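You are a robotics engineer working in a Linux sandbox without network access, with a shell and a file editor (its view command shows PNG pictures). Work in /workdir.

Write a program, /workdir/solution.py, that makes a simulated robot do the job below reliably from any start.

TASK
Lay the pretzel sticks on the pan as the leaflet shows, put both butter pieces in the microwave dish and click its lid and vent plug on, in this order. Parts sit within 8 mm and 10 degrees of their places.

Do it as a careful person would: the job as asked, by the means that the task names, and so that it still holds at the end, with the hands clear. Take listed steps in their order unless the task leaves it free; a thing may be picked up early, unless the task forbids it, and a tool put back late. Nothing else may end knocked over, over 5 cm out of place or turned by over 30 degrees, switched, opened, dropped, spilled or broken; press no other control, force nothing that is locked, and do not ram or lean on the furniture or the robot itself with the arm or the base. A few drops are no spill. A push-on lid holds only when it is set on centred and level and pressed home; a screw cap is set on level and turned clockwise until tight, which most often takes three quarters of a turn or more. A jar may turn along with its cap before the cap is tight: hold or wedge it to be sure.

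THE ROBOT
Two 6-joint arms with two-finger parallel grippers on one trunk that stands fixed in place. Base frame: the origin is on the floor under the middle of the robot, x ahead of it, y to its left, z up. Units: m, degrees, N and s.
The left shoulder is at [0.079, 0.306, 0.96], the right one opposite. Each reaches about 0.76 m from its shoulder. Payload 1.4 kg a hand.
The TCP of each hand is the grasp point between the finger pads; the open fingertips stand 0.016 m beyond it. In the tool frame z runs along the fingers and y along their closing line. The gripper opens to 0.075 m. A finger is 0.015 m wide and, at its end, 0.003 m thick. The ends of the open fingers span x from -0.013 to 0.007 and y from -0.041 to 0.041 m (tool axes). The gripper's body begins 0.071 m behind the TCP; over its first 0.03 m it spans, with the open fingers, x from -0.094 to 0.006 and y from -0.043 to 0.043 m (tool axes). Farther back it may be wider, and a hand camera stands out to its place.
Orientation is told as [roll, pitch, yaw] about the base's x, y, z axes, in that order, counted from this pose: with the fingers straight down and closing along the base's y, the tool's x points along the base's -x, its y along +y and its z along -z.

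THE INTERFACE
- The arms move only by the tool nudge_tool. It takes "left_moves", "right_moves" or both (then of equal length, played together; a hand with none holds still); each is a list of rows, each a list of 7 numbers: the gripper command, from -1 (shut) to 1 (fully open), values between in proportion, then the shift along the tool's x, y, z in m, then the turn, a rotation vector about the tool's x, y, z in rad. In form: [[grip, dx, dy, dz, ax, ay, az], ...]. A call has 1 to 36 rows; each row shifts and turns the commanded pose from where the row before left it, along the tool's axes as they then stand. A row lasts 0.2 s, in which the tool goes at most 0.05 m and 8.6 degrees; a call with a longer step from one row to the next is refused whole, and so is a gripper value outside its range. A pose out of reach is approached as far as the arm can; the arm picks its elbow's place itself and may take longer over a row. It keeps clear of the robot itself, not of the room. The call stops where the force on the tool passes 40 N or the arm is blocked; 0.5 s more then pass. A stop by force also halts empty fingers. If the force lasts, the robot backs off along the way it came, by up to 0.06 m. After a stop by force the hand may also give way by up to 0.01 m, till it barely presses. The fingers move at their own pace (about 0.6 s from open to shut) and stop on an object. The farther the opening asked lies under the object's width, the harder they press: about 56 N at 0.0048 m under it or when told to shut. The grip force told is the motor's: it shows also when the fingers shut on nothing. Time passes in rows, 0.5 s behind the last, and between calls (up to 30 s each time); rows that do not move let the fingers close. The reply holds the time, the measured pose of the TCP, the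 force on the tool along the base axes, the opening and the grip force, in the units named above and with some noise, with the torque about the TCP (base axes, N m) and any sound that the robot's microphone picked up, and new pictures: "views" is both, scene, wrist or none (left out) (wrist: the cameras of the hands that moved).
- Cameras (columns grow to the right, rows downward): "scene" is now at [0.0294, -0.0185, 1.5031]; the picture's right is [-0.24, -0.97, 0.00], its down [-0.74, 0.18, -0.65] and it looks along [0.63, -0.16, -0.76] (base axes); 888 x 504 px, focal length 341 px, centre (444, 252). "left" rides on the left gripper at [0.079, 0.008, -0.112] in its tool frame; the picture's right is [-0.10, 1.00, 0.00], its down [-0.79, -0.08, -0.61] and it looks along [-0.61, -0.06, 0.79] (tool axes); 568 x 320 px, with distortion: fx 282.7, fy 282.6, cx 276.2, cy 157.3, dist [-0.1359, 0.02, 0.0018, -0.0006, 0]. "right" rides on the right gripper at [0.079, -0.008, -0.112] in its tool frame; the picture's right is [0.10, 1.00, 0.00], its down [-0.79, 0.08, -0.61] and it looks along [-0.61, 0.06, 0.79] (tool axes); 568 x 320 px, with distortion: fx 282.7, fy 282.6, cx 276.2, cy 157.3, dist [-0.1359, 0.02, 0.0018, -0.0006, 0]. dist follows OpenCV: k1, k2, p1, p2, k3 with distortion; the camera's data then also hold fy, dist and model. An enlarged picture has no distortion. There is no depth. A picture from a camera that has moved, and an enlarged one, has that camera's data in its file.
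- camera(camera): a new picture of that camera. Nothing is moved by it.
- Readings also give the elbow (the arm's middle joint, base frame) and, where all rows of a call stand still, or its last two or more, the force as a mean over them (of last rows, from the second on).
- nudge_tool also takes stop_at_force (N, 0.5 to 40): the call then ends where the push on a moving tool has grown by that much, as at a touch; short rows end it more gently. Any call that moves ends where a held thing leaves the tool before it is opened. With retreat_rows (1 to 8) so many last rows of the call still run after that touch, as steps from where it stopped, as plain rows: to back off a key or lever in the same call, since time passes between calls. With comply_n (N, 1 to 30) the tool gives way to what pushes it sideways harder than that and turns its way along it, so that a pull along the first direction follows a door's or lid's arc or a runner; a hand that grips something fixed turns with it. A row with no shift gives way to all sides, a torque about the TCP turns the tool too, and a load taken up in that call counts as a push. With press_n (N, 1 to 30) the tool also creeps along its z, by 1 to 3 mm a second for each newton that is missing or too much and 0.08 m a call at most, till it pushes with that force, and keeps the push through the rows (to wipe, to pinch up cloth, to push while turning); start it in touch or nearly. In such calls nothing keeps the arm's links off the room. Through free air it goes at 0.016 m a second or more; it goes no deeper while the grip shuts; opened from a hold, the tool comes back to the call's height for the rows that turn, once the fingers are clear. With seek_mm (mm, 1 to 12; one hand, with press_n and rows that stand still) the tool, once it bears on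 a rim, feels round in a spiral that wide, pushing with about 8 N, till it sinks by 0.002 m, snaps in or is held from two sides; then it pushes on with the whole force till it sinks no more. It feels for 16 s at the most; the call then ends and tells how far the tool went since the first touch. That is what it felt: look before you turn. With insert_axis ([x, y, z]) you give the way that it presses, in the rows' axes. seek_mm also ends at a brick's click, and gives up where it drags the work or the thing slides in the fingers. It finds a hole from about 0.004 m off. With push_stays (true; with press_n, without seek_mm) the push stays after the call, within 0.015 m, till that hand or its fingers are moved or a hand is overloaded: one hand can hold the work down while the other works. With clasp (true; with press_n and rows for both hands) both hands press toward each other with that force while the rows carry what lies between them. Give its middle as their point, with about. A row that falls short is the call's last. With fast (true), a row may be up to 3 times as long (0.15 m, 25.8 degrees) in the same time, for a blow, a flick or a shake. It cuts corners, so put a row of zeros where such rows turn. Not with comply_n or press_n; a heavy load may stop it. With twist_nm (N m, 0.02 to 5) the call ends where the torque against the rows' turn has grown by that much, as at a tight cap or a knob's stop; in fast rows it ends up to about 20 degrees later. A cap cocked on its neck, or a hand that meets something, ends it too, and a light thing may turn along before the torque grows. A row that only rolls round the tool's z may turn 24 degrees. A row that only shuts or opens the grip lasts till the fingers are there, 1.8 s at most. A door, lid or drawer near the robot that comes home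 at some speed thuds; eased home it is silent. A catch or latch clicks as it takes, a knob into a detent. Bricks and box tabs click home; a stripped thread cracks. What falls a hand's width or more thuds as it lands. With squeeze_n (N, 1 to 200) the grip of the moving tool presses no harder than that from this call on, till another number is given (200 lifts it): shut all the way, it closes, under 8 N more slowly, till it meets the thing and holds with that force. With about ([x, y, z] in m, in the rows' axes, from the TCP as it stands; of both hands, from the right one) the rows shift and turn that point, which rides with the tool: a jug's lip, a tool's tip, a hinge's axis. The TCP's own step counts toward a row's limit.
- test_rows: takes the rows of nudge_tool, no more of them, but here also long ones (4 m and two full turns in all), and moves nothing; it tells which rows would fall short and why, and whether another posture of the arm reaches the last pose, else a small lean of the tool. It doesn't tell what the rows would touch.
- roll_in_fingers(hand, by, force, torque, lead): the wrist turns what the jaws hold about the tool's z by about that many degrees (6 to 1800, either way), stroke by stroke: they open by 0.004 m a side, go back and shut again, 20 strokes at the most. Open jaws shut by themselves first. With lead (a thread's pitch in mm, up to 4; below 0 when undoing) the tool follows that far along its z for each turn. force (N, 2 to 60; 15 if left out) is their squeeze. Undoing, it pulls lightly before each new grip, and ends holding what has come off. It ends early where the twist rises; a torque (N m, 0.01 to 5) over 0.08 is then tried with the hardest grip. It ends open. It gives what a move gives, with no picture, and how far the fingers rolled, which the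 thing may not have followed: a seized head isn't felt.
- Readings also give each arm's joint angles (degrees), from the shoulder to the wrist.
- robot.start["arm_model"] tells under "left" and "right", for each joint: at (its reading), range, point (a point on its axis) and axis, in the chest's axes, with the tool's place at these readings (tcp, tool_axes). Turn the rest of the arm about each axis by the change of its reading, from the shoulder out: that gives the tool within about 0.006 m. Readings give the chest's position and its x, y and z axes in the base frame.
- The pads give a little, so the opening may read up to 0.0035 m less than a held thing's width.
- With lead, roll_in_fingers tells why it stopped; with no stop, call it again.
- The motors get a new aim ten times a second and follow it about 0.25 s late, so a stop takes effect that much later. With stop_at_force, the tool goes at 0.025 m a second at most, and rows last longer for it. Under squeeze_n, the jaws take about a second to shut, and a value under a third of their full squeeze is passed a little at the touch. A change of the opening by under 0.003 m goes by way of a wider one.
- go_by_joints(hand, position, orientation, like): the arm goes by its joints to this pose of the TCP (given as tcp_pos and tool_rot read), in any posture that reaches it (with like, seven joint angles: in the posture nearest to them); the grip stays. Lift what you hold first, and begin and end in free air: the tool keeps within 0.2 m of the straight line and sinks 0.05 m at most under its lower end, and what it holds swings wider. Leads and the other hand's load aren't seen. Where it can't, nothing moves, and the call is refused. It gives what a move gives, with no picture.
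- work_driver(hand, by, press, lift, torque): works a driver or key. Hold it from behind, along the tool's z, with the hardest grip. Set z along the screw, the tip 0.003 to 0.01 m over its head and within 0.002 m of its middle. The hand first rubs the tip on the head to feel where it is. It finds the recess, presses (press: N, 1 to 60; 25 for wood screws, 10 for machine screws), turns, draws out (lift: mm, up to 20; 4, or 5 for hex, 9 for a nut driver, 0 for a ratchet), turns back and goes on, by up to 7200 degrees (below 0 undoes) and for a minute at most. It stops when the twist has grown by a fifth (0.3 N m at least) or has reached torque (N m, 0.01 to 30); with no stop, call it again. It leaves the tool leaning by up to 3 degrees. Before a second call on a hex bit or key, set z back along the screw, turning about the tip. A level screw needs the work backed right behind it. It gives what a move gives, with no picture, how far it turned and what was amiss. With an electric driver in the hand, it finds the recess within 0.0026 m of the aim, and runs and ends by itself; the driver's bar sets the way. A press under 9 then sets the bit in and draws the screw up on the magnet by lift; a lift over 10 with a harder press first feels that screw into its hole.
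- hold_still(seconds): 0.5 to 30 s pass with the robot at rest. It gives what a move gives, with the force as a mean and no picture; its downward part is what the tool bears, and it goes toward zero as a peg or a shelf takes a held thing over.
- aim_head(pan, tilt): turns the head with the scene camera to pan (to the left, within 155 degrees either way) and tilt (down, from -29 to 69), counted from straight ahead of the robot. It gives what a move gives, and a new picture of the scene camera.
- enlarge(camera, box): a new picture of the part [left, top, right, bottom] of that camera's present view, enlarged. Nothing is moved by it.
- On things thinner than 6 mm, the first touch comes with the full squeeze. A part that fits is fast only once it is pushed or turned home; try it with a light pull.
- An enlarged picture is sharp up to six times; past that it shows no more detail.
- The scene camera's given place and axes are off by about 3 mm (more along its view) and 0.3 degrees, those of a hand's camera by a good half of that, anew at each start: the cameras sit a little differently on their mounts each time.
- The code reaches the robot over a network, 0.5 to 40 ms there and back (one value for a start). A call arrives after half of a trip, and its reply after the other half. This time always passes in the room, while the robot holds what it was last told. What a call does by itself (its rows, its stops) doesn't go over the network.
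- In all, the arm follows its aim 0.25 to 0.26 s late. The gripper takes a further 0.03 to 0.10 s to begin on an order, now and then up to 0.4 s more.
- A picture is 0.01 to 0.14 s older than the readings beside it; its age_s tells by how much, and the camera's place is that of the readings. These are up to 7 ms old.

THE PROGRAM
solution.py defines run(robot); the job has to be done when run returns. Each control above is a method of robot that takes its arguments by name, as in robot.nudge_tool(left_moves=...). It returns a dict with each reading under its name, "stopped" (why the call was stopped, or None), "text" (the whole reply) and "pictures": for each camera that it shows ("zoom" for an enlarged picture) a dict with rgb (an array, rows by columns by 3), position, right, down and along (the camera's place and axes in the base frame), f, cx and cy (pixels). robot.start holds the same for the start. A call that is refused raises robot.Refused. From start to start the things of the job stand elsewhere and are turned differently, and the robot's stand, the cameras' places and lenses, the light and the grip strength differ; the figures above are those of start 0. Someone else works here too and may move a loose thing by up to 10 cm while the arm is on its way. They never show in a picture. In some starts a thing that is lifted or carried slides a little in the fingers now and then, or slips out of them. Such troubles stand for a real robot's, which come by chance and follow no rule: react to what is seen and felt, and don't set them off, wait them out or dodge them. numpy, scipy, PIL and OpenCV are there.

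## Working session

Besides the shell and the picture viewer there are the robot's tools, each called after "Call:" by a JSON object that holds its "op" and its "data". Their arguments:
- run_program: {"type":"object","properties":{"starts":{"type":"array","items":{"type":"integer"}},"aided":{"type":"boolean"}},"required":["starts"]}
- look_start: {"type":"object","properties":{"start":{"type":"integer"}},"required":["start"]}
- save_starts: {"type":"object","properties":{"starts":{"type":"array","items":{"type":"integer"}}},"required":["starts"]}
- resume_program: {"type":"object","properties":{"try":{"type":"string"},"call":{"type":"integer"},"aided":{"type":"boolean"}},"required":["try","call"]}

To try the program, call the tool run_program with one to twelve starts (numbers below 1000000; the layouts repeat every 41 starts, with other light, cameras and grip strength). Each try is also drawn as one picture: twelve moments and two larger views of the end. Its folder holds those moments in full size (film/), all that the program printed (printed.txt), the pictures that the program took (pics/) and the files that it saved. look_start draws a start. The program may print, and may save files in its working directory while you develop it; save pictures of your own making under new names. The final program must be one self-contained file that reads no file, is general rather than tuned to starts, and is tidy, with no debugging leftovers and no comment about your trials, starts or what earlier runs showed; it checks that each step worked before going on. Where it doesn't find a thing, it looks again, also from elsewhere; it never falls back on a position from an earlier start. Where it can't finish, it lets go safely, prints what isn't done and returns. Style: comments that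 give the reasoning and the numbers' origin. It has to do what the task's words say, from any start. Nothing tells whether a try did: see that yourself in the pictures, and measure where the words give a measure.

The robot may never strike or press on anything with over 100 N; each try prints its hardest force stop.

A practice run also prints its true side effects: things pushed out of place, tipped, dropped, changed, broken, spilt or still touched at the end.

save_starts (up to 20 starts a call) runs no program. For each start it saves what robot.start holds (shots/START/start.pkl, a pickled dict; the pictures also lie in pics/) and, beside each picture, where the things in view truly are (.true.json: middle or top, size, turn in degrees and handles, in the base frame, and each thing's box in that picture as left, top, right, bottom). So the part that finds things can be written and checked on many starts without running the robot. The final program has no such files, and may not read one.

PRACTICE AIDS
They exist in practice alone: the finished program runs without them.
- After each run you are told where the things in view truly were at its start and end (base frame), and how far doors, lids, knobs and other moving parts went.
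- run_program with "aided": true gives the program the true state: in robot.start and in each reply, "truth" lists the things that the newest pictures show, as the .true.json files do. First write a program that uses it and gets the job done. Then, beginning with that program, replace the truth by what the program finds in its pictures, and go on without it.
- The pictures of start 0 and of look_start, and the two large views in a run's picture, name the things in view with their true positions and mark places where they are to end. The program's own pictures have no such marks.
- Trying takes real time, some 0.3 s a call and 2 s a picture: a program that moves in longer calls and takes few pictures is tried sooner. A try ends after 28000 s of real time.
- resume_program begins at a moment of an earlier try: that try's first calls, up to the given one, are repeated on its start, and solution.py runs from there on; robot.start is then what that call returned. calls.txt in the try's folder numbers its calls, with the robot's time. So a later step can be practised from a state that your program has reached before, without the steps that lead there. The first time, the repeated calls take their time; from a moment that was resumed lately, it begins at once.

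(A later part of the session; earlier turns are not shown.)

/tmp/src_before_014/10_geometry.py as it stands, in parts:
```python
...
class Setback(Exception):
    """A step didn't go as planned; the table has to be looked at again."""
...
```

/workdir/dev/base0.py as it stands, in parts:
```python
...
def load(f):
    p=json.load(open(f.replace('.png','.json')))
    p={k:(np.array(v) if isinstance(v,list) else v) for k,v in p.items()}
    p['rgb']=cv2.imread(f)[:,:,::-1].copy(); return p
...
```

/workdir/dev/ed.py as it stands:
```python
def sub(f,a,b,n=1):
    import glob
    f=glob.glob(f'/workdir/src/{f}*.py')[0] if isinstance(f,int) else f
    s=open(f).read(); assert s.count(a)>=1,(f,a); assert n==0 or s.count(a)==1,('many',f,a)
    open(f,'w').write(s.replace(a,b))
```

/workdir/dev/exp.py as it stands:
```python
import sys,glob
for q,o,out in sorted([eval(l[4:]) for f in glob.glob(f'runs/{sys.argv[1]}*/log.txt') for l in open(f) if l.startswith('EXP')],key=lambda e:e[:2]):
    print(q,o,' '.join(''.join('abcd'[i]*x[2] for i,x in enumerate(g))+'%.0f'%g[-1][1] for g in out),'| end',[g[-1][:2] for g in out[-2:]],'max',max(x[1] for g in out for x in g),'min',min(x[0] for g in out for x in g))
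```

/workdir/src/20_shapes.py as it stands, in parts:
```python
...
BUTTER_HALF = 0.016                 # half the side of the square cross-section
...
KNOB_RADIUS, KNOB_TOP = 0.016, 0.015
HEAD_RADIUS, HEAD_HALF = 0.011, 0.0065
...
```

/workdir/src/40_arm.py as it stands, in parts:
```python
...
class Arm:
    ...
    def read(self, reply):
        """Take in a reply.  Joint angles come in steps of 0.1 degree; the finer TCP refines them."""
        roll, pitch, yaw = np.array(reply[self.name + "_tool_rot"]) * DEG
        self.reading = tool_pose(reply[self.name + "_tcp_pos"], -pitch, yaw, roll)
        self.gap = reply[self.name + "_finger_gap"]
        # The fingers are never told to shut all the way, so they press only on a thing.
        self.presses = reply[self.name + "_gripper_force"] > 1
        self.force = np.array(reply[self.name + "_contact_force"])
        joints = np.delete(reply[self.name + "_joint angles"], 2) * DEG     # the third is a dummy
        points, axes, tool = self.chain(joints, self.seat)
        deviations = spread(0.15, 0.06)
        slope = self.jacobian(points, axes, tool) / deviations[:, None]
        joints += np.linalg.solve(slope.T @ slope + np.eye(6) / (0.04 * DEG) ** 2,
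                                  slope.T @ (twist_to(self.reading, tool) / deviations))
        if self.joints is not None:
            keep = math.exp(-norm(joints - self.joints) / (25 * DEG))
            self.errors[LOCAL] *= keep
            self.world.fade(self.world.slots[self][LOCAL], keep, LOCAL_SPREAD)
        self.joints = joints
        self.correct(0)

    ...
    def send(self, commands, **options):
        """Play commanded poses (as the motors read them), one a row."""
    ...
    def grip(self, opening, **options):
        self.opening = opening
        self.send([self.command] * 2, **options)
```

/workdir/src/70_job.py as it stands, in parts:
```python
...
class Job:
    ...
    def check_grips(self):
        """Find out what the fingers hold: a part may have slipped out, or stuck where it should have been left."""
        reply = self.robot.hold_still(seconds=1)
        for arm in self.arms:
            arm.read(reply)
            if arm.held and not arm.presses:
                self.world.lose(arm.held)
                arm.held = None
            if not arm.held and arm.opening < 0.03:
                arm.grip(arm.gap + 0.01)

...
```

```bash
cd /workdir && python dev/exp.py 018 | cut -c1-230; python dev/exp.py 017 | cut -c1-230; cat dev/hooks.py; cat build.sh; grep -n "class Part" -A75 src/20_shapes.py
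```

```text
2.5 21 5 5 2 6 6 2 4 3 4 5 2 5 5 4 2 1 6 6 5 2 3 2 5 2 | end [(21.8, 4.7), (23.5, 2.2)] max 6.4 min 21.4
2.5 21 4 5 7 3 5 3 4 6 6 3 5 5 2 5 5 3 2 4 2 5 b5 2 b5 6 | end [(21.8, 4.6), (21.4, 5.9)] max 12.5 min 21.0
2.5 21 2 a4 2 5 5 c0 2 a5 a4 b4 a4 2 b3 2 a3 2 2 2 a3 a3 2 2 2 a2 | end [(21.7, 2.1), (21.4, 2.3)] max 12.1 min 19.5
3 22 2 3 2 b4 a4 4 2 5 4 3 5 3 5 b4 3 a4 a4 3 a4 a5 a4 a4 4 2 | end [(22.4, 3.9), (23.8, 2.1)] max 12.3 min 21.8
3 22 3 2 4 a4 3 a0 0 0 0 0 0 1 0 0 1 0 0 0 0 0 0 0 0 0 | end [(22.6, 0.3), (21.8, 0.1)] max 11.3 min 20.3
3 22 3 a4 3 2 2 2 3 2 a3 a0 0 0 0 0 0 0 0 0 0 0 0 0 0 0 | end [(22.9, 0.0), (22.9, 0.1)] max 4.0 min 20.5
3 23 b3 2 a0 0 0 0 0 0 0 0 0 0 0 0 0 0 0 0 0 0 0 0 0 0 | end [(23.8, 0.2), (22.8, 0.2)] max 8.3 min 21.1
3 23 a3 2 3 4 2 2 a3 2 a2 a0 0 0 0 0 0 0 0 0 0 0 0 0 0 0 | end [(23.9, 0.1), (23.2, 0.0)] max 3.8 min 22.0
3 23 a3 3 0 0 0 0 0 0 0 0 0 0 0 0 0 0 0 0 0 0 0 0 0 0 | end [(23.6, 0.1), (22.6, 0.2)] max 2.7 min 22.3
4 22.5 3 3 3 a0 0 0 0 0 0 0 0 0 0 0 0 0 0 0 0 0 0 0 0 0 | end [(22.1, 0.2), (22.4, 0.1)] max 3.4 min 21.4
4 22.5 4 3 4 a0 0 0 0 0 0 0 0 0 0 1 0 0 0 0 0 0 0 0 0 0 | end [(23.0, 0.0), (22.1, 0.0)] max 4.0 min 21.0
4 22.5 a3 3 3 3 2 4 4 3 3 3 a3 0 0 0 0 0 0 0 0 0 0 0 0 0 | end [(22.0, 0.0), (22.0, 0.1)] max 7.4 min 20.8
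5 22 5 3 a4 4 a0 0 0 1 0 1 0 0 0 0 0 0 0 0 1 0 0 0 0 0 | end [(21.8, 0.2), (22.8, 0.1)] max 5.3 min 20.7
5 22 4 4 ab4 a3 a4 a4 4 a4 a3 ac4 a13 a3 a3 a3 a3 3 a2 a3 b8 a3 a3 a3 a3 b8 | end [(22.1, 2.9), (20.2, 8.2)] max 12.7 min 20.2
5 22 a5 a3 a3 a4 a3 a4 b2 a3 a3 3 3 3 3 a8 a3 a3 3 a3 3 a3 4 a2 2 3 | end [(22.3, 2.2), (22.3, 2.7)] max 13.7 min 20.1
5 23 3 b7 3 2 a3 3 a2 a3 a2 a2 a3 a3 3 3 b4 a2 3 2 3 2 a3 b3 2 a2 | end [(23.1, 2.5), (23.5, 2.2)] max 10.2 min 21.1
5 23 a3 a3 2 3 a3 3 a2 3 a4 a3 a3 a3 b3 a3 2 b4 a4 a3 a3 3 a3 a3 a3 a3 | end [(23.5, 2.7), (23.2, 3.3)] max 9.4 min 21.2
5 23 3 3 a3 a4 a2 a3 a2 a2 a4 3 a2 a2 a3 a2 a2 a3 a2 a3 1 0 0 0 1 1 | end [(23.2, 0.6), (22.3, 0.7)] max 4.3 min 21.1
7 23.6 a0 0 0 0 0 0 0 0 0 0 0 0 0 0 0 1 0 0 0 0 0 0 0 0 | end [(23.8, 0.2), (23.8, 0.1)] max 0.8 min 22.4
7 23.6 a2 2 2 2 2 a2 b2 1 a3 a3 a2 2 2 2 2 2 2 2 a2 2 2 a3 a2 3 | end [(23.8, 1.7), (23.8, 2.6)] max 10.4 min 22.3
7 23.6 3 3 2 a3 2 2 2 a2 2 2 b2 2 3 2 3 2 2 2 3 a2 3 2 a3 2 | end [(23.9, 2.6), (23.9, 2.5)] max 8.5 min 22.3
# ---- dev hooks ----
import pickle, time, traceback
np.set_printoptions(precision=1, suppress=True, linewidth=220)
LOG = open('log.txt', 'w'); REC = []; VIEWS = []; T0 = time.time()
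def note(*a): print(*a, file=LOG, flush=True)
def mmdeg(t): return np.round(t / spread(1, 1), 1)
def ps(p): return '(%.3f %.3f %.3f y%.0f t%.0f)' % (*p[:3, 3], yaw_of(p) / DEG, tilt_of(p) / DEG)
def ts(p): return '(%.3f %.3f %.3f p%.0f y%.0f r%.0f)' % (*p[:3, 3], *tool_angles(p) / DEG)
class Spy:
    def __init__(s, r): s.r = r; s.start = r.start; s.Refused = r.Refused; s.n = 0
    def __getattr__(s, name):
        def call(**k):
            rep = getattr(s.r, name)(**k); s.n += 1
            REC.append((s.n, name, k, {a: b for a, b in rep.items() if a != 'pictures'}))
            extra = [l for l in rep['text'].split('\n') if l and not l.startswith(('clock', 'left', 'right', 'chest', 'head'))]
            if name == 'nudge_tool' and (extra or rep['stopped']): note('   !!', s.n, rep['stopped'], extra)
            return rep
        return call
def overlay(view, things, scale):
    im = cv2.resize(np.clip(view.rgb, 0, 255).astype(np.uint8)[:, :, ::-1], None, fx=scale, fy=scale, interpolation=cv2.INTER_CUBIC)
    view.refresh()
    for t in things:
        e = t.edges(apply(inv(t.place), view.eye))
        for u, v in (view.project(apply(t.place, e[:, :3])) + .5) * scale - .5:
            if abs(u) < 5000 and abs(v) < 5000: cv2.circle(im, (int(round(u)), int(round(v))), 1 if scale > 1 else 0, (0, 0, 255) if t in getattr(view, 'ok', things) else (255, 255, 0), -1)
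    return im
def wrap(cls, name):
    def deco(f):
        old = getattr(cls, name)
        setattr(cls, name, lambda *a, **k: f(old, *a, **k))
    return deco
LAST = {}
@wrap(Fit, '__init__')
def _(old, s, *a, **k): old(s, *a, **k); LAST['fit'] = s
@wrap(World, 'loosen')
def _(old, s, *a, **k): old(s, *a, **k); LAST['loose'] = '~'
@wrap(World, 'observe')
def _(old, s, view, thing, *a, **k):
    LAST['loose'] = ''; ok = old(s, view, thing, *a, **k); f = LAST['fit']
    view.ok = getattr(view, 'ok', []) + [thing] * bool(ok)
    if f.seen >= 20:
        LAST.setdefault('obs', []).append('%s%s%s %d/%.2f/%.1f' % ('' if ok else 'x', LAST['loose'], ''.join(c for c in type(thing).__name__ if c.isupper()) if sum(c.isupper() for c in type(thing).__name__) > 1 else type(thing).__name__, f.seen, f.quality, norm(f.twist[:3]) * 1e3))
    return ok
@wrap(Job, 'look')
def _(old, s, arm, *need, **k):
    LAST['obs'] = []; p0 = arm.pose.copy(); LAST['views'] = []
    try: return old(s, arm, *need, **k)
    finally:
        note('   look', s.robot.n, 'd', mmdeg(twist_to(arm.pose, p0)), '|', ', '.join(LAST['obs']), '| held %s' % mmdeg(twist_to(arm.held.pose, LAST.get('held0', arm.held.pose))) if arm.held else '')
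        for n, v in LAST['views']:
            cv2.imwrite('v%03d.jpg' % n, overlay(v, s.world.things, 1.6 if v.rgb.shape[1] < 600 else 1.01), [cv2.IMWRITE_JPEG_QUALITY, 85])
            VIEWS.append(dict(n=n, arm=arm.name, eye=v.pose, tool=arm.pose, gap=arm.gap, cast=arm.cast, things=[(type(t).__name__, t.place, t.holder is not None) for t in s.world.things]))
for nm in ('look',):
    @wrap(Arm, nm)
    def _(old, s, *a, **k):
        v = old(s, *a, **k); LAST.setdefault('views', []).append((s.robot.n, v)); return v
@wrap(Arm, 'follow')
def _(old, s, poses, *a, **k):
    try: return old(s, poses, *a, **k)
    finally: note('  ', s.name[0], s.robot.n, 'n%d' % len(poses), ts(poses[-1]), 'miss', mmdeg(twist_to(s.pose, poses[-1])), 'F', s.force, 'gap %.1f' % (s.gap * 1e3), k or '')
@wrap(Arm, 'grip')
def _(old, s, *a, **k):
    try: return old(s, *a, **k)
    finally: note('   grip', s.robot.n, a, k, 'gap %.1f' % (s.gap * 1e3), REC[-1][3].get(s.name + '_gripper_force'))
@wrap(Job, 'take')
def _(old, s, p):
    note('TAKE', s.robot.n, p.part.name, ps(p.part.place), p.arm.name, 'cost %.1f' % p.cost, 'grasp', ts(p.grasp), 'to', p.anchor and p.anchor.name, ps(p.spot), 't=%.0f' % (time.time() - T0))
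    r = old(s, p); LAST['held0'] = p.part.pose.copy(); return r
@wrap(Job, 'shove')
def _(old, s, p):
    note('SHOVE', s.robot.n, p.part.name, ps(p.part.place), p.arm.name, 'cost %.1f' % p.cost, ts(p.part.place @ p.grasp), 'by', p.shift * 1e3); return old(s, p)
@wrap(Job, 'leave')
def _(old, s, p):
    note('LEAVE', s.robot.n, p.part.name, p.anchor and p.anchor.name, ps(p.spot), 'pivot %.0f' % (p.part.pivot * 1e3)); old(s, p)
    note('   left at', mmdeg(twist_to(p.part.place, p.anchor.place @ p.spot if p.anchor else p.spot))[:3])
@wrap(Planner, 'landing')
def _(old, s, *a, **k):
    b = old(s, *a, **k)
    if b and s.steady: note('   berth c%.1f lean %.0f lift %.1f swing %.0f' % (b.cost, tilt_of(b.turn) / DEG, b.lift * 1e3, twist_to(inv(b.grasp), s.part.pose)[4] / DEG))
    return b
@wrap(Job, 'calibrate')
def _(old, s, arm):
    old(s, arm); e = arm.errors
    note('CAL', arm.name, 'off', e[OFFSET] / DEG, 'play', e[PLAY] / DEG * 10, 'sag', e[SAG] / DEG, 'base', mmdeg(e[BASE]), 'mount', mmdeg(e[MOUNT]), 'cast', arm.cast * 100, 'head', mmdeg(s.head.error))
@wrap(Setback, '__init__')
def _(old, s, *a): old(s, *a); note('SETBACK', *a)
@wrap(Chart, '__init__')
def _(old, s, *a): old(s, *a); LAST['chart'] = s
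@wrap(Chart, 'find')
def _(old, s, *a):
    r = old(s, *a)
    for score, t in r: t.score = [score]
    return r
@wrap(World, 'reconsider')
def _(old, s, view, part, *a):
    p = part.pose; old(s, view, part, *a)
    if part.pose is not p: note('SOUND', part.name, ps(p), '->', ps(part.pose))
_survey = survey
def survey(world, head):
    before = list(world.things); _survey(world, head)
    note('SURVEY', head.robot.n, len(world.things), '; '.join('%s %s s%.2f' % (t.name, ps(t.pose), getattr(t, 'score', [0])[0]) for t in world.things if t not in before))
    cv2.imwrite('s%03d.jpg' % head.robot.n, np.hstack([overlay(v, world.things, 1) for v in LAST['chart'].views if v.__dict__.pop('ok', 1) is not None]))
def truth_report(robot):
    """aided only: true offsets of the parts from their places"""
    T = {}
    for n, name, k, rep in REC[::-1]:
        if name == 'enlarge' and k['camera'] == 'scene' and 'truth' in rep:
            for t in rep['truth']: T[t['name'], tuple(t['centre'])] = t
        elif T: break
    T = list(T.values()); out = []
    P = lambda t: flat(*t['centre'], t['yaw'] * DEG)
    for anchor, names in (('fluted pan', ('pretzel',)), ('microwave dish', ('butter stick', 'lid', 'vent plug'))):
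        for a in [t for t in T if t['name'] == anchor]:
            for t in T:
                if any(n in t['name'] for n in names):
                    L = inv(P(a)) @ P(t)
                    out.append('%s[%.0f %.0f %.0f y%.0f t%d]' % (t['name'][:2], *L[:3, 3] * 1e3, (yaw_of(L) / DEG + 45) % 90 - 45, t['tilt']))
    if out: note('TRUTH', *out)
def run(robot):
    robot = Spy(robot)
    try: Job(robot).do()
    except Exception: note(traceback.format_exc()); print('CRASH')
    truth_report(robot); note('END calls', robot.n, 't=%.0f' % (time.time() - T0), 'cpu %.0f' % time.process_time())
    pickle.dump((REC, VIEWS), open('rec.pkl', 'wb'))
#!/bin/bash
# build.sh [dev files...] : concatenates src/*.py (and dev hooks) into solution.py
out=${OUT:-solution.py}
: > $out
first=1
for f in src/*.py "$@"; do
  [ $first = 1 ] || printf '\n\n' >> $out
  first=0
  cat $f >> $out
done
python3 -m py_compile $out && wc -l $out
176:class Part(Thing):
177-    """A thing to be picked up.
178-
179-    spots: where the leaflets show it, as poses on the pan, dish or lid.
180-    sole: points on its underside.  width: between the fingers.  weight: N.
181-    pinch, squeeze: the opening asked of the fingers and the limit on their force.
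182-    grip_zone: the fingers' lowest corner goes down to the first z; the part ends at the second.
183-    pitches: of the hand; pitching it outward adds reach, until the camera meets the table at 40 degrees.
184-    offsets: how far from the middle, along x, it may be gripped.
185-    aspects: turns of the part after which it can be gripped alike, though it doesn't serve alike.
186-    leans: by what angles about x the fingers may be off square to it as they take it or let go.
187-    swings: by what angles it may pivot between the pads.
188-    sink: how far under its place it is aimed, so that the hand feels whether it gets down.
189-    play: by how much the aim is shifted if it doesn't.
190-    """
191-    pitches, offsets, aspects = np.arange(-30, 41, 5) * DEG, (0.0,), ((0, 0, 0),)
192-    leans, swings, weight, sink, play = (0.0,), (0.0,), 0.0, 0.0, 0.0015
193-
194-    @property
195-    def shown_width(self):
196-        """Between the fingers, dough and butter get narrower all along."""
197-        return min(self.width, self.holder.gap + 0.0002) if self.holder else self.width
198-
199-    @property
200-    def pivot(self):
201-        """Where on its x axis the pads hold it."""
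202-        return apply(inv(self.pose), PAD)[0]
203-
204-    def swung(self, angle):
205-        """Its pose in the tool frame after pivoting by that angle."""
206-        point = frame(apply(self.pose, (self.pivot, 0, sum(self.grip_zone) / 2)))
207-        return point @ frame(rotation=turn((0, angle, 0))) @ inv(point) @ self.pose
208-
209-    @property
210-    def hang(self):
211-        """How far its end may sink if it pivots: little if it is balanced, else nearly by its length."""
212-        angle = min(max(self.swings), np.interp(abs(self.pivot), (0.004, 0.015), (20 * DEG, 60 * DEG)))
213-        return (self.face[0] + abs(self.pivot)) * math.sin(angle)
214-
215-
216-def sole(half_x, half_y, z):
217-    return Box(frame((0, 0, z)), (half_x, half_y, 0)).grid(0.002)
218-
219-
220-class Stick(Part):
221-    """A rope of dough, 27 mm wide and 23 mm high, with a shallow spiral groove."""
222-    face, foot = (0.0725, 0.0135, 0.013, 0.0), STICK_RADIUS
223-    roughness, softness, least_quality = (0.7, 4.0, 2.0), 0.1, 0.19
224-    solids, sole = [Box(frame(), (0.060, 0, 0), 0.0125)], sole(0.062, 0.002, -STICK_RADIUS)
225-    # The dough springs back from 21 mm (7 N) and is ruined at 19 mm.  On something so soft a limit
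226-    # on the force makes the fingers hunt, so it is the opening alone that keeps it safe.
227-    width, pinch, squeeze, weight, grip_zone = 0.0265, 0.0206, 200, 0.5, (-0.007, 0.007)
228-    offsets, leans, swings = np.arange(-3, 4) * 0.015, np.arange(-3, 4) * 8 * DEG, np.arange(-7, 8) * 12 * DEG
229-
230-    def edges(self, eye):
231-        # Scaled by its semi-axes, it is a capsule of radius 1.
232-        scale = np.array([0.0135, self.shown_width / 2, 0.0112])
233-        eye = eye / scale
234-        across = unit(np.cross(eye, (1, 0, 0)))
235-        angles, rows = np.linspace(-1.3, 1.3, 11), []
236-        for s in (-1, 1):
237-            end = np.array([s * 0.059, 0, 0]) / scale
238-            rows.append(straight(s * across - end, s * across + end, s * across, OUTLINE, 0.32))
239-            view = unit(eye - end)
240-            outward = np.outer(np.cos(angles), s * np.cross(across, view)) + np.outer(np.sin(angles), across)
241-            rows.append(edge_rows(end + outward, np.cross(view, outward), outward, OUTLINE))
242-        return np.vstack(rows) * np.r_[np.tile(scale, 3), 1]
243-
244-    def off(self, pose):
245-        local = inv(pose) @ self.place
246-        return norm(local[:3, 3]), math.acos(min(1, abs(local[0, 0])))
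247-
248-
249-class SaltedStick(Stick):
250-    name, count, colour, spots = "salted stick", 4, (0.09, 0.19), Pan.flutes[0::2]
251-Traceback (most recent call last):
  File "/workdir/dev/exp.py", line 2, in <module>
    for q,o,out in sorted([eval(l[4:]) for f in glob.glob(f'runs/{sys.argv[1]}*/log.txt') for l in open(f) if l.startswith('EXP')],key=lambda e:e[:2]):
                           ~~~~^^^^^^^
  File "<string>", line 1
    1 2.3s 22.4/5>22.4/4 22.6/5>22.6/4 22.1/5>22.1/6 24.7/0!>22.6/4 22.6/3>22.6/4 22.1/5!>22.1/5 22.4/5 22.6/4 22.1/5!>22.1/5
        ^
SyntaxError: invalid decimal literal
```

```bash
cd /workdir && sed -i '1s/.*/REG = [(1, 0), (2, 0), (3, 0), (4, 0), (6, 0), (2.5, 17), (1.5, 20)]/' dev/x1.py && ./build.sh dev/hooks.py dev/x1.py
```

```text
2270 solution.py
```

Call:
{"op": "run_program", "data": {"starts": [44,71,45], "aided": true}}

```text
start 44: the program ran to its end; ended at 1611 s after 912 calls; force stops 0; side effects: rye stick broken; rye stick broken; picture: runs/019_start44/film.png
truly, at the start (base frame, m): fluted pan middle [0.414, -0.098, 0.734], turned -85.0 degrees; salted pretzel stick middle [0.41, 0.389, 0.751], turned 0.0 degrees; rye pretzel stick middle [0.411, 0.201, 0.751], turned -1.0 degrees; salted pretzel stick middle [0.414, 0.342, 0.751], turned -1.0 degrees; rye pretzel stick middle [0.405, 0.295, 0.751], turned 1.0 degrees; salted pretzel stick middle [0.288, 0.11, 0.746], turned 169.0 degrees; rye pretzel stick middle [0.268, 0.25, 0.737], turned -108.0 degrees; salted pretzel stick middle [0.413, 0.248, 0.751], turned 0.0 degrees; microwave dish middle [0.382, -0.398, 0.748], turned -84.0 degrees; whole butter stick middle [0.286, -0.452, 0.747], turned -90.0 degrees; half butter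 stick middle [0.286, -0.298, 0.747], turned 152.0 degrees; microwave dish lid middle [0.496, -0.405, 0.737], turned -95.0 degrees; vent plug middle [0.28, -0.065, 0.736], turned -91.0 degrees; butter board middle [0.285, -0.407, 0.728], turned -90.0 degrees; plug rest middle [0.277, -0.21, 0.731], turned -90.0 degrees; dough board middle [0.41, 0.248, 0.732], turned -90.0 degrees
truly, at the end (base frame, m): fluted pan middle [0.414, -0.098, 0.734], turned -85.0 degrees; salted pretzel stick middle [0.412, 0.388, 0.751], turned 0.0 degrees; rye pretzel stick middle [0.413, 0.2, 0.751], turned 0.0 degrees; salted pretzel stick middle [0.415, 0.339, 0.751], turned -1.0 degrees; rye pretzel stick middle [0.406, 0.293, 0.751], turned 1.0 degrees; salted pretzel stick middle [0.277, 0.111, 0.745], turned 170.0 degrees; rye pretzel stick middle [0.271, 0.25, 0.737], turned -108.0 degrees; salted pretzel stick middle [0.414, 0.247, 0.751], turned 1.0 degrees; microwave dish middle [0.382, -0.398, 0.748], turned -84.0 degrees; whole butter stick middle [0.286, -0.452, 0.747], turned -90.0 degrees; half butter stick middle [0.286, -0.298, 0.747], turned 152.0 degrees; microwave dish lid middle [0.496, -0.405, 0.737], turned -95.0 degrees; vent plug middle [0.28, -0.065, 0.736], turned -91.0 degrees; dough board middle [0.41, 0.248, 0.732], turned -90.0 degrees; caddy handle middle [0.292, -0.655, 0.751], turned 0.0 degrees; butter board middle [0.285, -0.407, 0.728], turned -90.0 degrees

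start 71: the program ran to its end; ended at 1587 s after 926 calls; force stops 0; side effects: salted stick broken; rye stick broken; rye stick broken; picture: runs/019_start71/film.png
truly, at the start (base frame, m): fluted pan middle [0.635, -0.012, 0.734], turned -89.0 degrees; salted pretzel stick middle [0.565, 0.472, 0.751], turned 2.0 degrees; rye pretzel stick middle [0.571, 0.284, 0.751], turned 1.0 degrees; salted pretzel stick middle [0.57, 0.425, 0.751], turned 1.0 degrees; rye pretzel stick middle [0.562, 0.378, 0.751], turned 3.0 degrees; salted pretzel stick middle [0.567, 0.237, 0.751], turned 3.0 degrees; rye pretzel stick middle [0.577, 0.19, 0.751], turned 1.0 degrees; salted pretzel stick middle [0.572, 0.331, 0.751], turned 1.0 degrees; microwave dish middle [0.59, -0.305, 0.748], turned -90.0 degrees; whole butter stick middle [0.437, -0.352, 0.741], turned 85.0 degrees; half butter stick middle [0.513, -0.278, 0.747], turned 69.0 degrees; microwave dish lid middle [0.7, -0.306, 0.737], turned -85.0 degrees; vent plug middle [0.438, -0.175, 0.736], turned 100.0 degrees; dough board middle [0.569, 0.331, 0.732], turned -88.0 degrees; caddy handle middle [0.492, -0.555, 0.751], turned 0.0 degrees; caddy slat middle [0.547, -0.55, 0.753], turned -90.0 degrees
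truly, at the end (base frame, m): fluted pan middle [0.635, -0.012, 0.734], turned -89.0 degrees; salted pretzel stick middle [0.567, 0.464, 0.748], turned 2.0 degrees; rye pretzel stick middle [0.571, 0.283, 0.751], turned 1.0 degrees; salted pretzel stick middle [0.572, 0.425, 0.751], turned 1.0 degrees; rye pretzel stick middle [0.562, 0.379, 0.751], turned 3.0 degrees; salted pretzel stick middle [0.565, 0.236, 0.751], turned 3.0 degrees; rye pretzel stick middle [0.574, 0.19, 0.751], turned 2.0 degrees; salted pretzel stick middle [0.569, 0.33, 0.751], turned 1.0 degrees; microwave dish middle [0.59, -0.305, 0.748], turned -90.0 degrees; whole butter stick middle [0.437, -0.352, 0.741], turned 85.0 degrees; half butter stick middle [0.513, -0.278, 0.747], turned 69.0 degrees; microwave dish lid middle [0.7, -0.306, 0.737], turned -85.0 degrees; vent plug middle [0.438, -0.175, 0.736], turned 100.0 degrees; dough board middle [0.569, 0.331, 0.732], turned -88.0 degrees; leaflet middle [0.847, 0.204, 0.83], turned -85.0 degrees; caddy handle middle [0.492, -0.555, 0.751], turned 0.0 degrees

start 45: the program ran to its end; ended at 1602 s after 917 calls; force stops 0; side effects: rye stick broken; salted stick broken; picture: runs/019_start45/film.png
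truly, at the start (base frame, m): fluted pan middle [0.439, -0.042, 0.734], turned -90.0 degrees; salted pretzel stick middle [0.437, 0.443, 0.751], turned -5.0 degrees; rye pretzel stick middle [0.425, 0.301, 0.751], turned -152.0 degrees; salted pretzel stick middle [0.437, 0.396, 0.751], turned -6.0 degrees; rye pretzel stick middle [0.275, 0.303, 0.737], turned 87.0 degrees; salted pretzel stick middle [0.413, 0.21, 0.751], turned -4.0 degrees; rye pretzel stick middle [0.418, 0.162, 0.751], turned -5.0 degrees; salted pretzel stick middle [0.248, 0.125, 0.737], turned -82.0 degrees; microwave dish middle [0.38, -0.347, 0.748], turned -93.0 degrees; whole butter stick middle [0.27, -0.403, 0.747], turned -93.0 degrees; half butter stick middle [0.245, -0.285, 0.747], turned 43.0 degrees; microwave dish lid middle [0.48, -0.369, 0.737], turned -89.0 degrees; vent plug middle [0.267, -0.064, 0.736], turned 2.0 degrees; plug rest middle [0.277, -0.16, 0.731], turned -90.0 degrees; dough board middle [0.425, 0.303, 0.732], turned -95.0 degrees; butter board middle [0.273, -0.358, 0.728], turned -93.0 degrees
truly, at the end (base frame, m): fluted pan middle [0.439, -0.042, 0.734], turned -90.0 degrees; salted pretzel stick middle [0.434, 0.442, 0.751], turned -4.0 degrees; rye pretzel stick middle [0.428, 0.301, 0.751], turned -152.0 degrees; salted pretzel stick middle [0.439, 0.395, 0.751], turned -5.0 degrees; rye pretzel stick middle [0.278, 0.303, 0.737], turned 87.0 degrees; salted pretzel stick middle [0.415, 0.208, 0.751], turned -3.0 degrees; rye pretzel stick middle [0.42, 0.161, 0.751], turned -5.0 degrees; salted pretzel stick middle [0.244, 0.126, 0.737], turned -81.0 degrees; microwave dish middle [0.38, -0.347, 0.748], turned -93.0 degrees; whole butter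 stick middle [0.27, -0.403, 0.747], turned -93.0 degrees; half butter stick middle [0.245, -0.285, 0.747], turned 43.0 degrees; microwave dish lid middle [0.48, -0.369, 0.737], turned -89.0 degrees; vent plug middle [0.267, -0.064, 0.736], turned 2.0 degrees; dough board middle [0.425, 0.303, 0.732], turned -95.0 degrees; caddy handle middle [0.292, -0.605, 0.751], turned 0.0 degrees; caddy slat middle [0.347, -0.6, 0.753], turned -90.0 degrees
```

```bash
cd /workdir; python dev/exp.py 019 | cut -c1-230
```

```text
1 0 1 4 6 4 2 2 3 4 4 4 1 3 1 1 4 2 2 4 0 2 1 1 2 4 | end [(24.5, 1.5), (23.1, 4.0)] max 5.5 min 22.4
1 0 1 2 0 0 3 2 4 4 1 1 2 2 2 5 0 2 1 2 4 6 3 3 1 2 | end [(19.0, 1.0), (18.2, 2.3)] max 6.0 min 16.7
1 0 2 1 1 4 4 4 1 3 2 2 2 2 4 4 4 3 1 1 1 3 4 6 1 5 | end [(21.1, 0.6), (13.9, 4.9)] max 7.9 min 13.9
1.5 20 2 1 3 b4 4 2 2 4 2 2 4 4 1 5 2 2 1 2 4 4 1 2 1 1 | end [(23.1, 1.1), (23.5, 0.9)] max 7.5 min 20.4
1.5 20 4 1 1 4 2 4 2 3 2 4 1 1 1 4 4 4 4 4 2 2 3 1 4 2 | end [(23.2, 3.6), (24.5, 1.5)] max 4.5 min 22.3
1.5 20 2 1 4 5 2 2 4 2 4 1 4 1 4 5 2 2 2 2 2 6 2 5 4 2 | end [(22.0, 4.3), (23.2, 1.7)] max 6.3 min 21.4
2 0 2 4 2 4 4 2 2 2 4 6 2 2 4 2 5 2 5 3 4 4 2 5 1 4 | end [(23.8, 1.1), (21.8, 4.5)] max 18.9 min 21.1
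2 0 2 5 1 2 2 2 1 4 1 4 2 5 4 1 5 1 4 2 2 2 5 2 2 4 | end [(24.0, 2.3), (22.8, 4.0)] max 5.9 min 22.2
2 0 4 6 2 5 2 2 2 5 2 2 2 6 2 2 2 5 2 5 2 5 5 2 2 5 | end [(23.9, 2.4), (22.0, 5.4)] max 6.2 min 22.0
2.5 17 2 6 3 2 2 2 ab2 2 a2 3 a2 a0 0 0 0 0 0 0 0 0 0 0 0 0 | end [(16.7, 0.1), (16.7, 0.1)] max 8.1 min 15.6
2.5 17 2 4 3 4 2 2 4 5 5 2 2 5 2 3 6 6 1 6 5 5 3 6 2 3 | end [(23.3, 1.8), (22.8, 3.0)] max 6.4 min 20.6
2.5 17 6 6 2 5 5 b2 a3 a2 1 a3 a2 a2 1 a0 0 0 0 0 0 0 0 0 0 0 | end [(17.0, 0.2), (17.0, 0.0)] max 20.8 min 16.4
3 0 5 3 6 5 5 5 2 5 2 5 3 2 3 5 3 6 2 5 3 6 2 7 5 7 | end [(21.4, 5.4), (20.7, 6.8)] max 6.8 min 20.7
3 0 2 3 6 2 5 3 2 6 6 2 2 6 3 3 6 3 2 6 7 2 5 3 4 6 | end [(21.2, 4.2), (20.6, 6.3)] max 7.7 min 20.4
3 0 5 2 7 4 3 3 3 3 3 3 2 7 6 5 5 5 4 6 6 2 4 2 5 5 | end [(21.7, 5.3), (21.7, 4.9)] max 6.9 min 20.8
4 0 4 3 4 6 6 6 6 6 3 6 6 7 7 8 7 7 3 6 2 7 4 2 8 6 | end [(20.1, 8.0), (20.4, 5.7)] max 8.0 min 20.1
4 0 3 4 3 6 2 6 6 6 6 7 8 6 7 6 4 3 3 7 7 8 3 7 6 4 | end [(19.7, 5.9), (20.8, 3.7)] max 7.7 min 19.3
4 0 8 4 7 6 6 4 3 8 4 5 3 3 3 3 2 4 3 3 7 3 3 5 3 5 | end [(22.9, 2.9), (22.3, 4.7)] max 8.1 min 21.1
6 0 7 5 9 8 6 8 8 9 8 8 9 8 6 6 6 6 6 5 8 6 7 5 4 6 | end [(14.6, 3.7), (10.9, 6.2)] max 26.8 min 10.5
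6 0 6 4 6 7 8 9 9 5 6 7 6 9 9 4 6 9 8 9 9 8 8 9 9 4 | end [(17.8, 8.7), (19.0, 4.2)] max 9.5 min 17.6
6 0 7 8 9 8 7 9 5 9 4 9 10 5 4 8 8 8 10 5 8 9 4 7 9 7 | end [(16.4, 9.4), (16.1, 6.9)] max 18.0 min 16.1
```

```bash
cd /workdir && sed -n 250,395p src/20_shapes.py; grep -n "pinch\|presses\|squeeze" src/*.py
```

```text
    name, count, colour, spots = "salted stick", 4, (0.09, 0.19), Pan.flutes[0::2]


class RyeStick(Stick):
    name, count, colour, spots = "rye stick", 3, (0.19, 0.29), Pan.flutes[1::2]


class Butter(Part):
    colour, tint = (0.09, 0.38), 0.08
    foot, roughness, softness, least_quality = BUTTER_HALF, (0.45, 1.2, 0.6), 0.04, 0.25
    width, pinch, squeeze, grip_zone = 2 * BUTTER_HALF, 0.0275, 13, (-0.002, BUTTER_HALF)     # it dents at 16 N
    leans, swings, sink, play = np.arange(-2, 3) * 3 * DEG, np.arange(-3, 4) * 10 * DEG, 0.002, 0.002

    def edges(self, eye):
        return box_edges(Box(frame(), (self.face[0], self.shown_width / 2, BUTTER_HALF)), eye)


class WholeButter(Butter):
    name, weight, face = "whole butter stick", 1.1, (0.06, BUTTER_HALF, 0.001, BUTTER_HALF)
    solids, sole = [Box(frame(), (0.06, BUTTER_HALF, BUTTER_HALF))], sole(0.059, 0.015, -BUTTER_HALF)
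    offsets = np.arange(-2, 3) * 0.015
    spots = [flat(-0.036, 0, DISH_FLOOR + BUTTER_HALF)]


class HalfButter(Butter):
    name, weight, face = "half butter stick", 0.55, (0.03, BUTTER_HALF, 0.001, BUTTER_HALF)
    solids, sole = [Box(frame(), (0.03, BUTTER_HALF, BUTTER_HALF))], sole(0.029, 0.015, -BUTTER_HALF)
    offsets = np.arange(-1, 2) * 0.015
    spots = [flat(0.066, 0, DISH_FLOOR + BUTTER_HALF)]


class Lid(Part):
    """The origin is the middle of the plate's top face, under the knob."""
    name, colour, tint = "lid", (-0.6, -0.36), 0.25
    face, foot, sole = (0.106, 0.039, 0.001, 0.0), LID_TOP, sole(0.106, 0.039, -LID_TOP)
    plate = Box.between((-0.106, -0.039, -LID_PLATE), (0.106, 0.039, 0))
    solids = [plate, Box.between((-0.098, -0.031, -LID_TOP), (0.098, 0.031, 0)),
              Box.between((-0.0125, -0.0125, 0), (0.0125, 0.0125, KNOB_TOP))]
    width, pinch, squeeze, weight, grip_zone = 2 * KNOB_RADIUS, 0.024, 40, 0.5, (0.0025, KNOB_TOP)
    aspects = np.outer(np.arange(12) * 15 * DEG, UP)    # the knob is round
    pitches, offsets = np.r_[Part.pitches, 43 * DEG], (0.0, -0.005)     # it lies farthest of all
    spots = [flat(0, 0, DISH_RIM + LID_PLATE)]

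    def edges(self, eye):
        return np.vstack([box_edges(Lid.plate, eye, creases=False), circle(0.0055, KNOB_TOP, DARK, 24)])


class ClosedDish(Thing):
    """The dish once its lid has clicked on: the two move as one, and it is the lid that shows."""
    name, colour, tint, face, edges, foot = "closed dish", Lid.colour, Lid.tint, Lid.face, Lid.edges, DISH_RIM + LID_PLATE
    solids = Lid.solids + [Box.between((-0.103, -0.036, -foot), (0.103, 0.036, 0))]


class Plug(Part):
    """The origin is the middle of the head; the stem points along -z."""
    name, colour, tint = "vent plug", (0.02, 0.05), 0.07
    face, foot, period = (0.012, 0.012, 0.012, 0.001), HEAD_HALF + STEM_LENGTH, 15 * DEG
    roughness = (0.15, 1.5, 2.0)
    solids = [Box(frame(), (0.004, 0.004, 0), HEAD_HALF),
              Box(frame((0, 0, -HEAD_HALF - STEM_LENGTH / 2)), (0, 0, 0), STEM_RADIUS)]
    sole = sole(0.002, 0.002, -foot)
    width, pinch, squeeze, grip_zone, play = 2 * HEAD_RADIUS, 0.015, 30, (-0.0045, HEAD_HALF), 0.001
    # One that has fallen over is stood up by pitching the hand between taking and leaving it.
    pitches, aspects = np.arange(-45, 66, 5) * DEG, ((0, 0, 0), (math.pi, 0, 0))
    spots = [flat(0, 0, KNOB_TOP + HEAD_HALF + 0.0015)]

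    def edges(self, eye):
        head = cylinder_edges(HEAD_RADIUS, -HEAD_HALF, HEAD_HALF, 0.0012, eye)
        stem = cylinder_edges(STEM_RADIUS, -self.foot, -HEAD_HALF, 0.0012, eye)

        def covered(rows, radius, low, high):
            ray = unit(rows[:, :3] - eye)
            points = rows[:, None, :3] + np.linspace(-0.03, 0.03, 61)[None, :, None] * ray[:, None]
            return ((norm(points[..., :2], axis=2) < radius + 0.0005)
                    & (points[..., 2] > low - 0.0005) & (points[..., 2] < high + 0.0005)).any(1)

        return np.vstack([head[~covered(head, STEM_RADIUS, -self.foot, -HEAD_HALF)],
                          stem[~covered(stem, HEAD_RADIUS, -HEAD_HALF, HEAD_HALF)]])

    def off(self, pose):
        local = inv(pose) @ self.place
        return norm(local[:3, 3]), tilt_of(local)

    def stances(self, view, ground):
        """The poses in which it could show where it does: on its stem, on its head, on both, or on its side."""
        return [flat(*view.slide(self.centre, ground + height), yaw) @ frame(rotation=turn((0, tilt * DEG, 0)))
                for tilt, height, turns in ((0, self.foot, 1), (180, HEAD_HALF, 1), (64, 0.0125, 8), (90, HEAD_RADIUS, 8))
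                for yaw in np.arange(turns) * 2 * math.pi / turns]


# A finger is a wedge.  From the tip back, in the tool frame: z, x of its slanted edge, thickness.
# Its straight edge, on the camera's side, runs at FINGER_BACK.
FINGER = np.array([(16, -7, 4.0), (10, -11.5, 5.2), (2, -17.5, 6.5), (-8, -24, 8.4), (-18, -30, 11.8),
                   (-30, -37, 17.0), (-45, -55, 22.5), (-60, -88, 25.0)]) * MM
FINGER_BACK = 0.005
TIP = FINGER[0, 0]
PAD = (-0.003, 0, 0.009)            # the middle of the part of a pad that does the holding


class Fingers(Thing):
    """The fingers as their own camera sees them; that tells how the camera sits on its mount."""
    roughness = (0.15, 0.5, 1.0)

    def edges(self, eye):
        rows = []
        for s in (-1, 1):
            face = s * self.holder.gap / 2
            inner = [(FINGER_BACK - MM, face, TIP)] + [(x, face, z) for z, x, _ in FINGER[:5]]
            outer = [(FINGER_BACK, face + s * thickness, z) for z, _, thickness in FINGER[:5]]
            for line, outward in ((inner, (-1, -s, 1)), (outer, (0, s, 0))):
                rows += [straight(a, b, outward, DARK, 0.0015) for a, b in zip(line, line[1:])]
        return np.vstack(rows)


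def furniture(corner):
    """The fixed obstacles, placed from the table's front left corner; the tall ones are 1 cm oversize."""
    spans = [((0.0, 0.0, 0.6), (0.8, -2.0, TABLE)),             # the table
             ((0.035, -0.620, TABLE), (0.081, -0.666, 0.738)),  # the plug's rest, which is fixed to it
             ((0.295, -0.335, 1.02), (0.9, -2.0, 1.12)),        # the shelf that overhangs it
             ((0.040, -0.980, TABLE), (0.31, -1.6, 0.775)),     # the rack to the right, with its slats
             ((0.205, -0.980, TABLE), (0.29, -1.6, 0.860)),     # its gabled boards: shoulders
             ((0.205, -1.020, TABLE), (0.29, -1.6, 0.950))]     # and peaks
    return [Box.between(low, high).at(flat(*corner, 0)) for low, high in spans]


def ground_under(points, supports):
    """Height of the topmost solid at each point's x and y."""
    heights, middle = np.full(len(points), TABLE), points.mean(0)
    for box in supports:
        if box.distance(middle) < 0.13:
            inside = box.distance(np.c_[points[:, :2], np.full(len(points), box.pose[2, 3])]) <= 0
            heights[inside] = np.maximum(heights[inside], box.top)
    return heights


def resting(kind, x, y, yaw, supports):
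    """The pose in which a part comes to rest there: its sole on the lowest plane that clears the ground."""
    ground = ground_under(apply(flat(x, y, TABLE, yaw), kind.sole), supports)
    height, rise_x, rise_y = ground.max(), 0, 0
    if np.ptp(ground) > 0 and kind is not Plug:
        corners = np.array([(1, *corner, level) for level in np.unique(ground)
                            for corner in cv2.convexHull(np.float32(kind.sole[ground == level, :2]))[:, 0]])
        sideways = 0 if issubclass(kind, Stick) else 0.7
        height, rise_x, rise_y = linprog([1, 0, 0], A_ub=-corners[:, :3], b_ub=-corners[:, 3],
                                         bounds=[(0, 2), (-0.7, 0.7), (-sideways, sideways)]).x
    return flat(x, y, height + kind.foot, yaw) @ frame(rotation=turn(np.arctan((rise_y, -rise_x, 0))))
src/20_shapes.py:181:    pinch, squeeze: the opening asked of the fingers and the limit on their force.
src/20_shapes.py:227:    width, pinch, squeeze, weight, grip_zone = 0.0265, 0.0206, 200, 0.5, (-0.007, 0.007)
src/20_shapes.py:260:    width, pinch, squeeze, grip_zone = 2 * BUTTER_HALF, 0.0275, 13, (-0.002, BUTTER_HALF)     # it dents at 16 N
src/20_shapes.py:288:    width, pinch, squeeze, weight, grip_zone = 2 * KNOB_RADIUS, 0.024, 40, 0.5, (0.0025, KNOB_TOP)
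src/20_shapes.py:311:    width, pinch, squeeze, grip_zone, play = 2 * HEAD_RADIUS, 0.015, 30, (-0.0045, HEAD_HALF), 0.001
src/40_arm.py:130:        self.presses = reply[self.name + "_gripper_force"] > 1
src/40_arm.py:205:        if self.held and not self.presses:
src/70_job.py:125:        arm.grip(part.pinch, squeeze_n=part.squeeze)
src/70_job.py:126:        if not arm.presses or arm.gap > 1.15 * part.width:
src/70_job.py:249:            if arm.held and not arm.presses:
```

```bash
cd /workdir && cat dev/grips.py dev/ed.py dev/lg.sh; grep -h "grip .*squeeze" runs/01[45]*/log.txt | awk '{print $3,$4,$5,$7,$8}' | grep -v "0.0204\|0.0206" | sort | awk '{k=$1" "$3; a[k]=a[k]" "$4"/"$5} END{for(k in a) print k, a[k]}' | cut -c1-600
```

```text
import pickle,sys,re,numpy as np
for run in sys.argv[1:]:
    R,V=pickle.load(open(f'runs/{run}/rec.pkl','rb')); log=open(f'runs/{run}/log.txt').read(); print(run)
    takes=[(int(m[0]),m[1][:2],m[2],m[3]) for m in re.findall(r'TAKE (\d+) (\w+).*grasp \((\S+) \S+ \S+ (p\S+)',log)]
    for i,(n,name,k,rep) in enumerate(R):
        if 'squeeze_n' in k:
            h='left' if 'left_moves' in k else 'right'; seq=[]; tl=[]
            for m,nm,kk,r in R[i:]:
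                if nm=='nudge_tool':
                    if kk.get(h+'_moves',[[-1]])[0][0]>k[h+'_moves'][-1][0]+.03: break
                    g='%.1f'%(r[h+'_finger_gap']*1e3)
                    if not seq or not seq[-1].startswith(g): seq.append(g+'/%.0f'%r[h+'_gripper_force'])
                if nm=='camera' and 'truth' in r:
                    v=[v for v in V if v['n']==m]
                    if v:
                        tool=v[0]['tool']; t=min(r['truth'],key=lambda t:np.linalg.norm(np.array(t['centre'])-tool[:3,3])); d=np.array(t['centre'])-tool[:3,3]
                        f=-tool[:3,0]*(1,1,0); f/=np.linalg.norm(f); tl.append('(%.0f %.0f t%d)'%(d@f*1e3,d[2]*1e3,t['tilt']))
            print(' ',n,*[t for t in takes if t[0]<n][-1][1:],' '.join(seq),*tl)
def sub(f,a,b,n=1):
    import glob
    f=glob.glob(f'/workdir/src/{f}*.py')[0] if isinstance(f,int) else f
    s=open(f).read(); assert s.count(a)>=1,(f,a); assert n==0 or s.count(a)==1,('many',f,a)
    open(f,'w').write(s.replace(a,b))
#!/bin/bash
# lg.sh run from to [width] : log lines between call numbers
python3 - "$@" <<'P'
import sys,re
run,a,b=sys.argv[1],int(sys.argv[2]),int(sys.argv[3]); w=int(sys.argv[4]) if len(sys.argv)>4 else 190; n=0
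for l in open(f'/workdir/runs/{run}/log.txt'):
    m=re.match(r'\s*(?:[lr]|look|grip|TAKE|LEAVE|SHOVE|SURVEY|!!) (\d+)',l)
    if m: n=int(m.group(1))
    if a<=n<=b:
        l=re.sub(r' +',' ',l.strip()).replace('[ ','[').replace(' ]',']'); l=re.sub(r'(?<![\d])0\.(?=\d)','.',l); print(l[:w])
P
(0,) 10}  20.8/
(0,) 11}  20.7/
(0.0275,) 13}  29.5/11.2 29.5/12.5 29.8/10.5 29.8/9.5 29.8/9.5 29.8/9.6 29.8/9.8
(0.018000000000000002,) 200}  17.9/
(0,) 3}  20.0/ 20.2/ 20.7/ 21.0/ 21.1/ 22.0/ 22.0/ 22.1/ 22.1/ 23.1/ 23.1/ 23.6/ 23.6/ 23.6/ 23.6/ 23.7/ 23.7/ 23.7/ 23.7/ 23.8/ 23.8/ 23.9/ 24.0/ 24.3/
(0.015,) 200}  18.0/
(0,) 5}  22.2/
(0,) 6}  22.1/
(0.022,) 200}  22.5/
(0.021,) 200}  21.6/
(0,) 7}  19.6/
(0.02,) 200}  21.1/
(0.024,) 40}  31.0/32.8 31.0/35.5
(0,) 9}  22.0/
(0.017,) 200}  18.4/
(0.016,) 200}  17.5/
```

```bash
cd /workdir && python - <<'E'
import glob,pickle
for q,o,out in sorted([eval(l[4:]) for f in glob.glob('runs/019*/log.txt') for l in open(f) if l.startswith('EXP')],key=lambda e:e[:2]):
    if (q,o)==(3,0): print(' '.join('%.1f/%.1f>%.1f/%.1f'%(*g[0][:2],*g[2][:2]) for g in out[:14]))
R,V=pickle.load(open('runs/019_start44/rec.pkl','rb'))
for i,(n,name,k,rep) in enumerate(R):
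    if k.get('squeeze_n')==3: print('%.2f'%(rep['clock']-R[i-1][3]['clock']), round(R[i-1][3]['left_finger_gap']*1e3),end='; ')
E
```

```text
22.1/5.1>22.1/5.0 23.8/2.1>23.8/2.6 21.4/5.8>21.4/5.9 21.8/5.3>21.8/5.4 21.8/5.0>22.1/4.7 22.1/4.6>22.1/5.0 23.8/2.7>23.8/2.1 21.8/5.1>22.1/4.6 23.8/2.4>23.8/2.1 21.8/4.9>22.1/4.8 23.5/2.6>23.5/2.7 24.1/1.5>24.1/2.3 23.1/3.5>23.1/3.4 22.1/5.0>22.1/4.7
23.6/3.4>23.6/2.3 23.5/3.0>23.5/2.6 21.8/5.8>21.8/5.5 23.9/2.3>24.0/2.2 22.1/5.1>22.2/5.0 23.2/3.3>23.2/3.1 23.8/2.6>23.8/2.3 22.0/4.9>22.0/5.7 22.2/5.0>22.2/5.7 24.1/2.9>24.1/2.5 23.9/2.9>23.9/1.9 21.8/5.8>21.8/6.1 23.6/3.2>23.6/2.8 23.8/2.1>23.8/2.8
22.0/4.4>22.0/4.6 23.6/2.6>23.6/2.2 21.1/6.9>21.1/6.8 22.9/2.9>22.9/3.5 22.6/3.0>22.6/3.2 22.6/3.7>22.6/3.3 22.6/3.0>22.6/3.4 23.2/2.5>23.2/2.9 22.9/2.8>22.9/2.8 22.9/3.1>22.9/2.8 23.2/2.0>23.2/2.1 21.1/6.4>21.1/6.8 21.4/5.7>21.4/6.5 21.4/4.9>21.7/5.1
1.70 38; 2.20 41; 2.00 41; 1.90 40; 1.70 38; 1.90 41; 1.90 38; 1.70 38; 2.70 41; 2.00 41; 1.80 41; 1.90 39; 1.90 38; 1.70 37; 2.10 40; 2.10 41; 2.10 42; 1.80 38; 1.80 38; 1.90 40; 1.90 42; 2.60 42; 2.00 38; 2.70 39; 
```

```bash
cd /workdir && python - <<'E'
exec(open('dev/ed.py').read())
sub(20,"    pinch, squeeze: the opening asked of the fingers and the limit on their force.\n","    squeeze: the limit on the fingers' force, N.\n")
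sub(20,"""    # The dough springs back from 21 mm (7 N) and is ruined at 19 mm.  On something so soft a limit
    # on the force makes the fingers hunt, so it is the opening alone that keeps it safe.
    width, pinch, squeeze, weight, grip_zone = 0.0265, 0.0206, 200, 0.5, (-0.007, 0.007)
""","""    # The dough springs back from 7 N and dents under more; the fingers pass their limit by up to 4 N.
    width, squeeze, weight, grip_zone = 0.0265, 3, 0.5, (-0.007, 0.007)
""")
sub(20,"""    width, pinch, squeeze, grip_zone = 2 * BUTTER_HALF, 0.0275, 13, (-0.002, BUTTER_HALF)     # it dents at 16 N
""","""    # It dents at 16 N; a limit under 8 N also makes the fingers meet it slowly.
    width, squeeze, grip_zone = 2 * BUTTER_HALF, 7.8, (-0.002, BUTTER_HALF)
""")
sub(20,"width, pinch, squeeze, weight, grip_zone = 2 * KNOB_RADIUS, 0.024, 40,","width, squeeze, weight, grip_zone = 2 * KNOB_RADIUS, 40,")
sub(20,"width, pinch, squeeze, grip_zone, play = 2 * HEAD_RADIUS, 0.015, 30,","width, squeeze, grip_zone, play = 2 * HEAD_RADIUS, 30,")
sub(40,"""        # The fingers are never told to shut all the way, so they press only on a thing.
        self.presses = reply[self.name + "_gripper_force"] > 1
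""","")
sub(40,"""        if self.held and not self.presses:
            raise Setback(f"the fingers no longer press on the {self.held.name}")""","""        if self.held and not self.holds(self.held):
            raise Setback(f"the {self.held.name} has left the fingers")""")
sub(40,"""        self.send([self.command] * 2, **options)
""","""        self.send([self.command] * 2, **options)

    def holds(self, part):
        \"\"\"Told to shut, the fingers stay apart by the part's width, of which dough gives up a quarter.\"\"\"
        return 0.6 * part.width < self.gap < 1.15 * part.width
""")
sub(70,"""        arm.grip(part.pinch, squeeze_n=part.squeeze)
        if not arm.presses or arm.gap > 1.15 * part.width:""","""        # Only when shut all the way do the fingers keep to their limit; short of that they hunt and bite.
        arm.grip(0, squeeze_n=part.squeeze)
        if not arm.holds(part):""")
sub(70,"if arm.held and not arm.presses:","if arm.held and not arm.holds(arm.held):")
sub(70,"if not arm.held and arm.opening < 0.03:","if not arm.held and arm.opening == 0:")
E
grep -n "opening" src/60_plan.py | head -20; ./build.sh dev/hooks.py
```

```text
5:class Berth(collections.namedtuple("Berth", "cost turn grasp lift opening")):
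7:    `grasp` in the part's frame, raised by `lift`, with the fingers opened to `opening`."""
16:Shove = collections.namedtuple("Shove", "cost part arm grasp opening shift")
122:        gaps = self.hand_gaps(arm, pose, max(arm.gap, arm.opening), arm.held)
150:            # A wide opening forgives a wrong estimate; a lift makes the grip shallower or the fall deeper.
157:                gaps = self.hand_gaps(arm, berth.at(place), berth.opening) if cost < limit else None
253:        shift, opening = distance * level[:3, 0], 0.7 * across
262:                gaps = [self.hand_gaps(arm, pose, opening) for pose in poses]
265:                    yield Shove(cost, part, arm, inv(part.place) @ start, opening, shift * (1 + 0.005 / distance))
2247 solution.py
```

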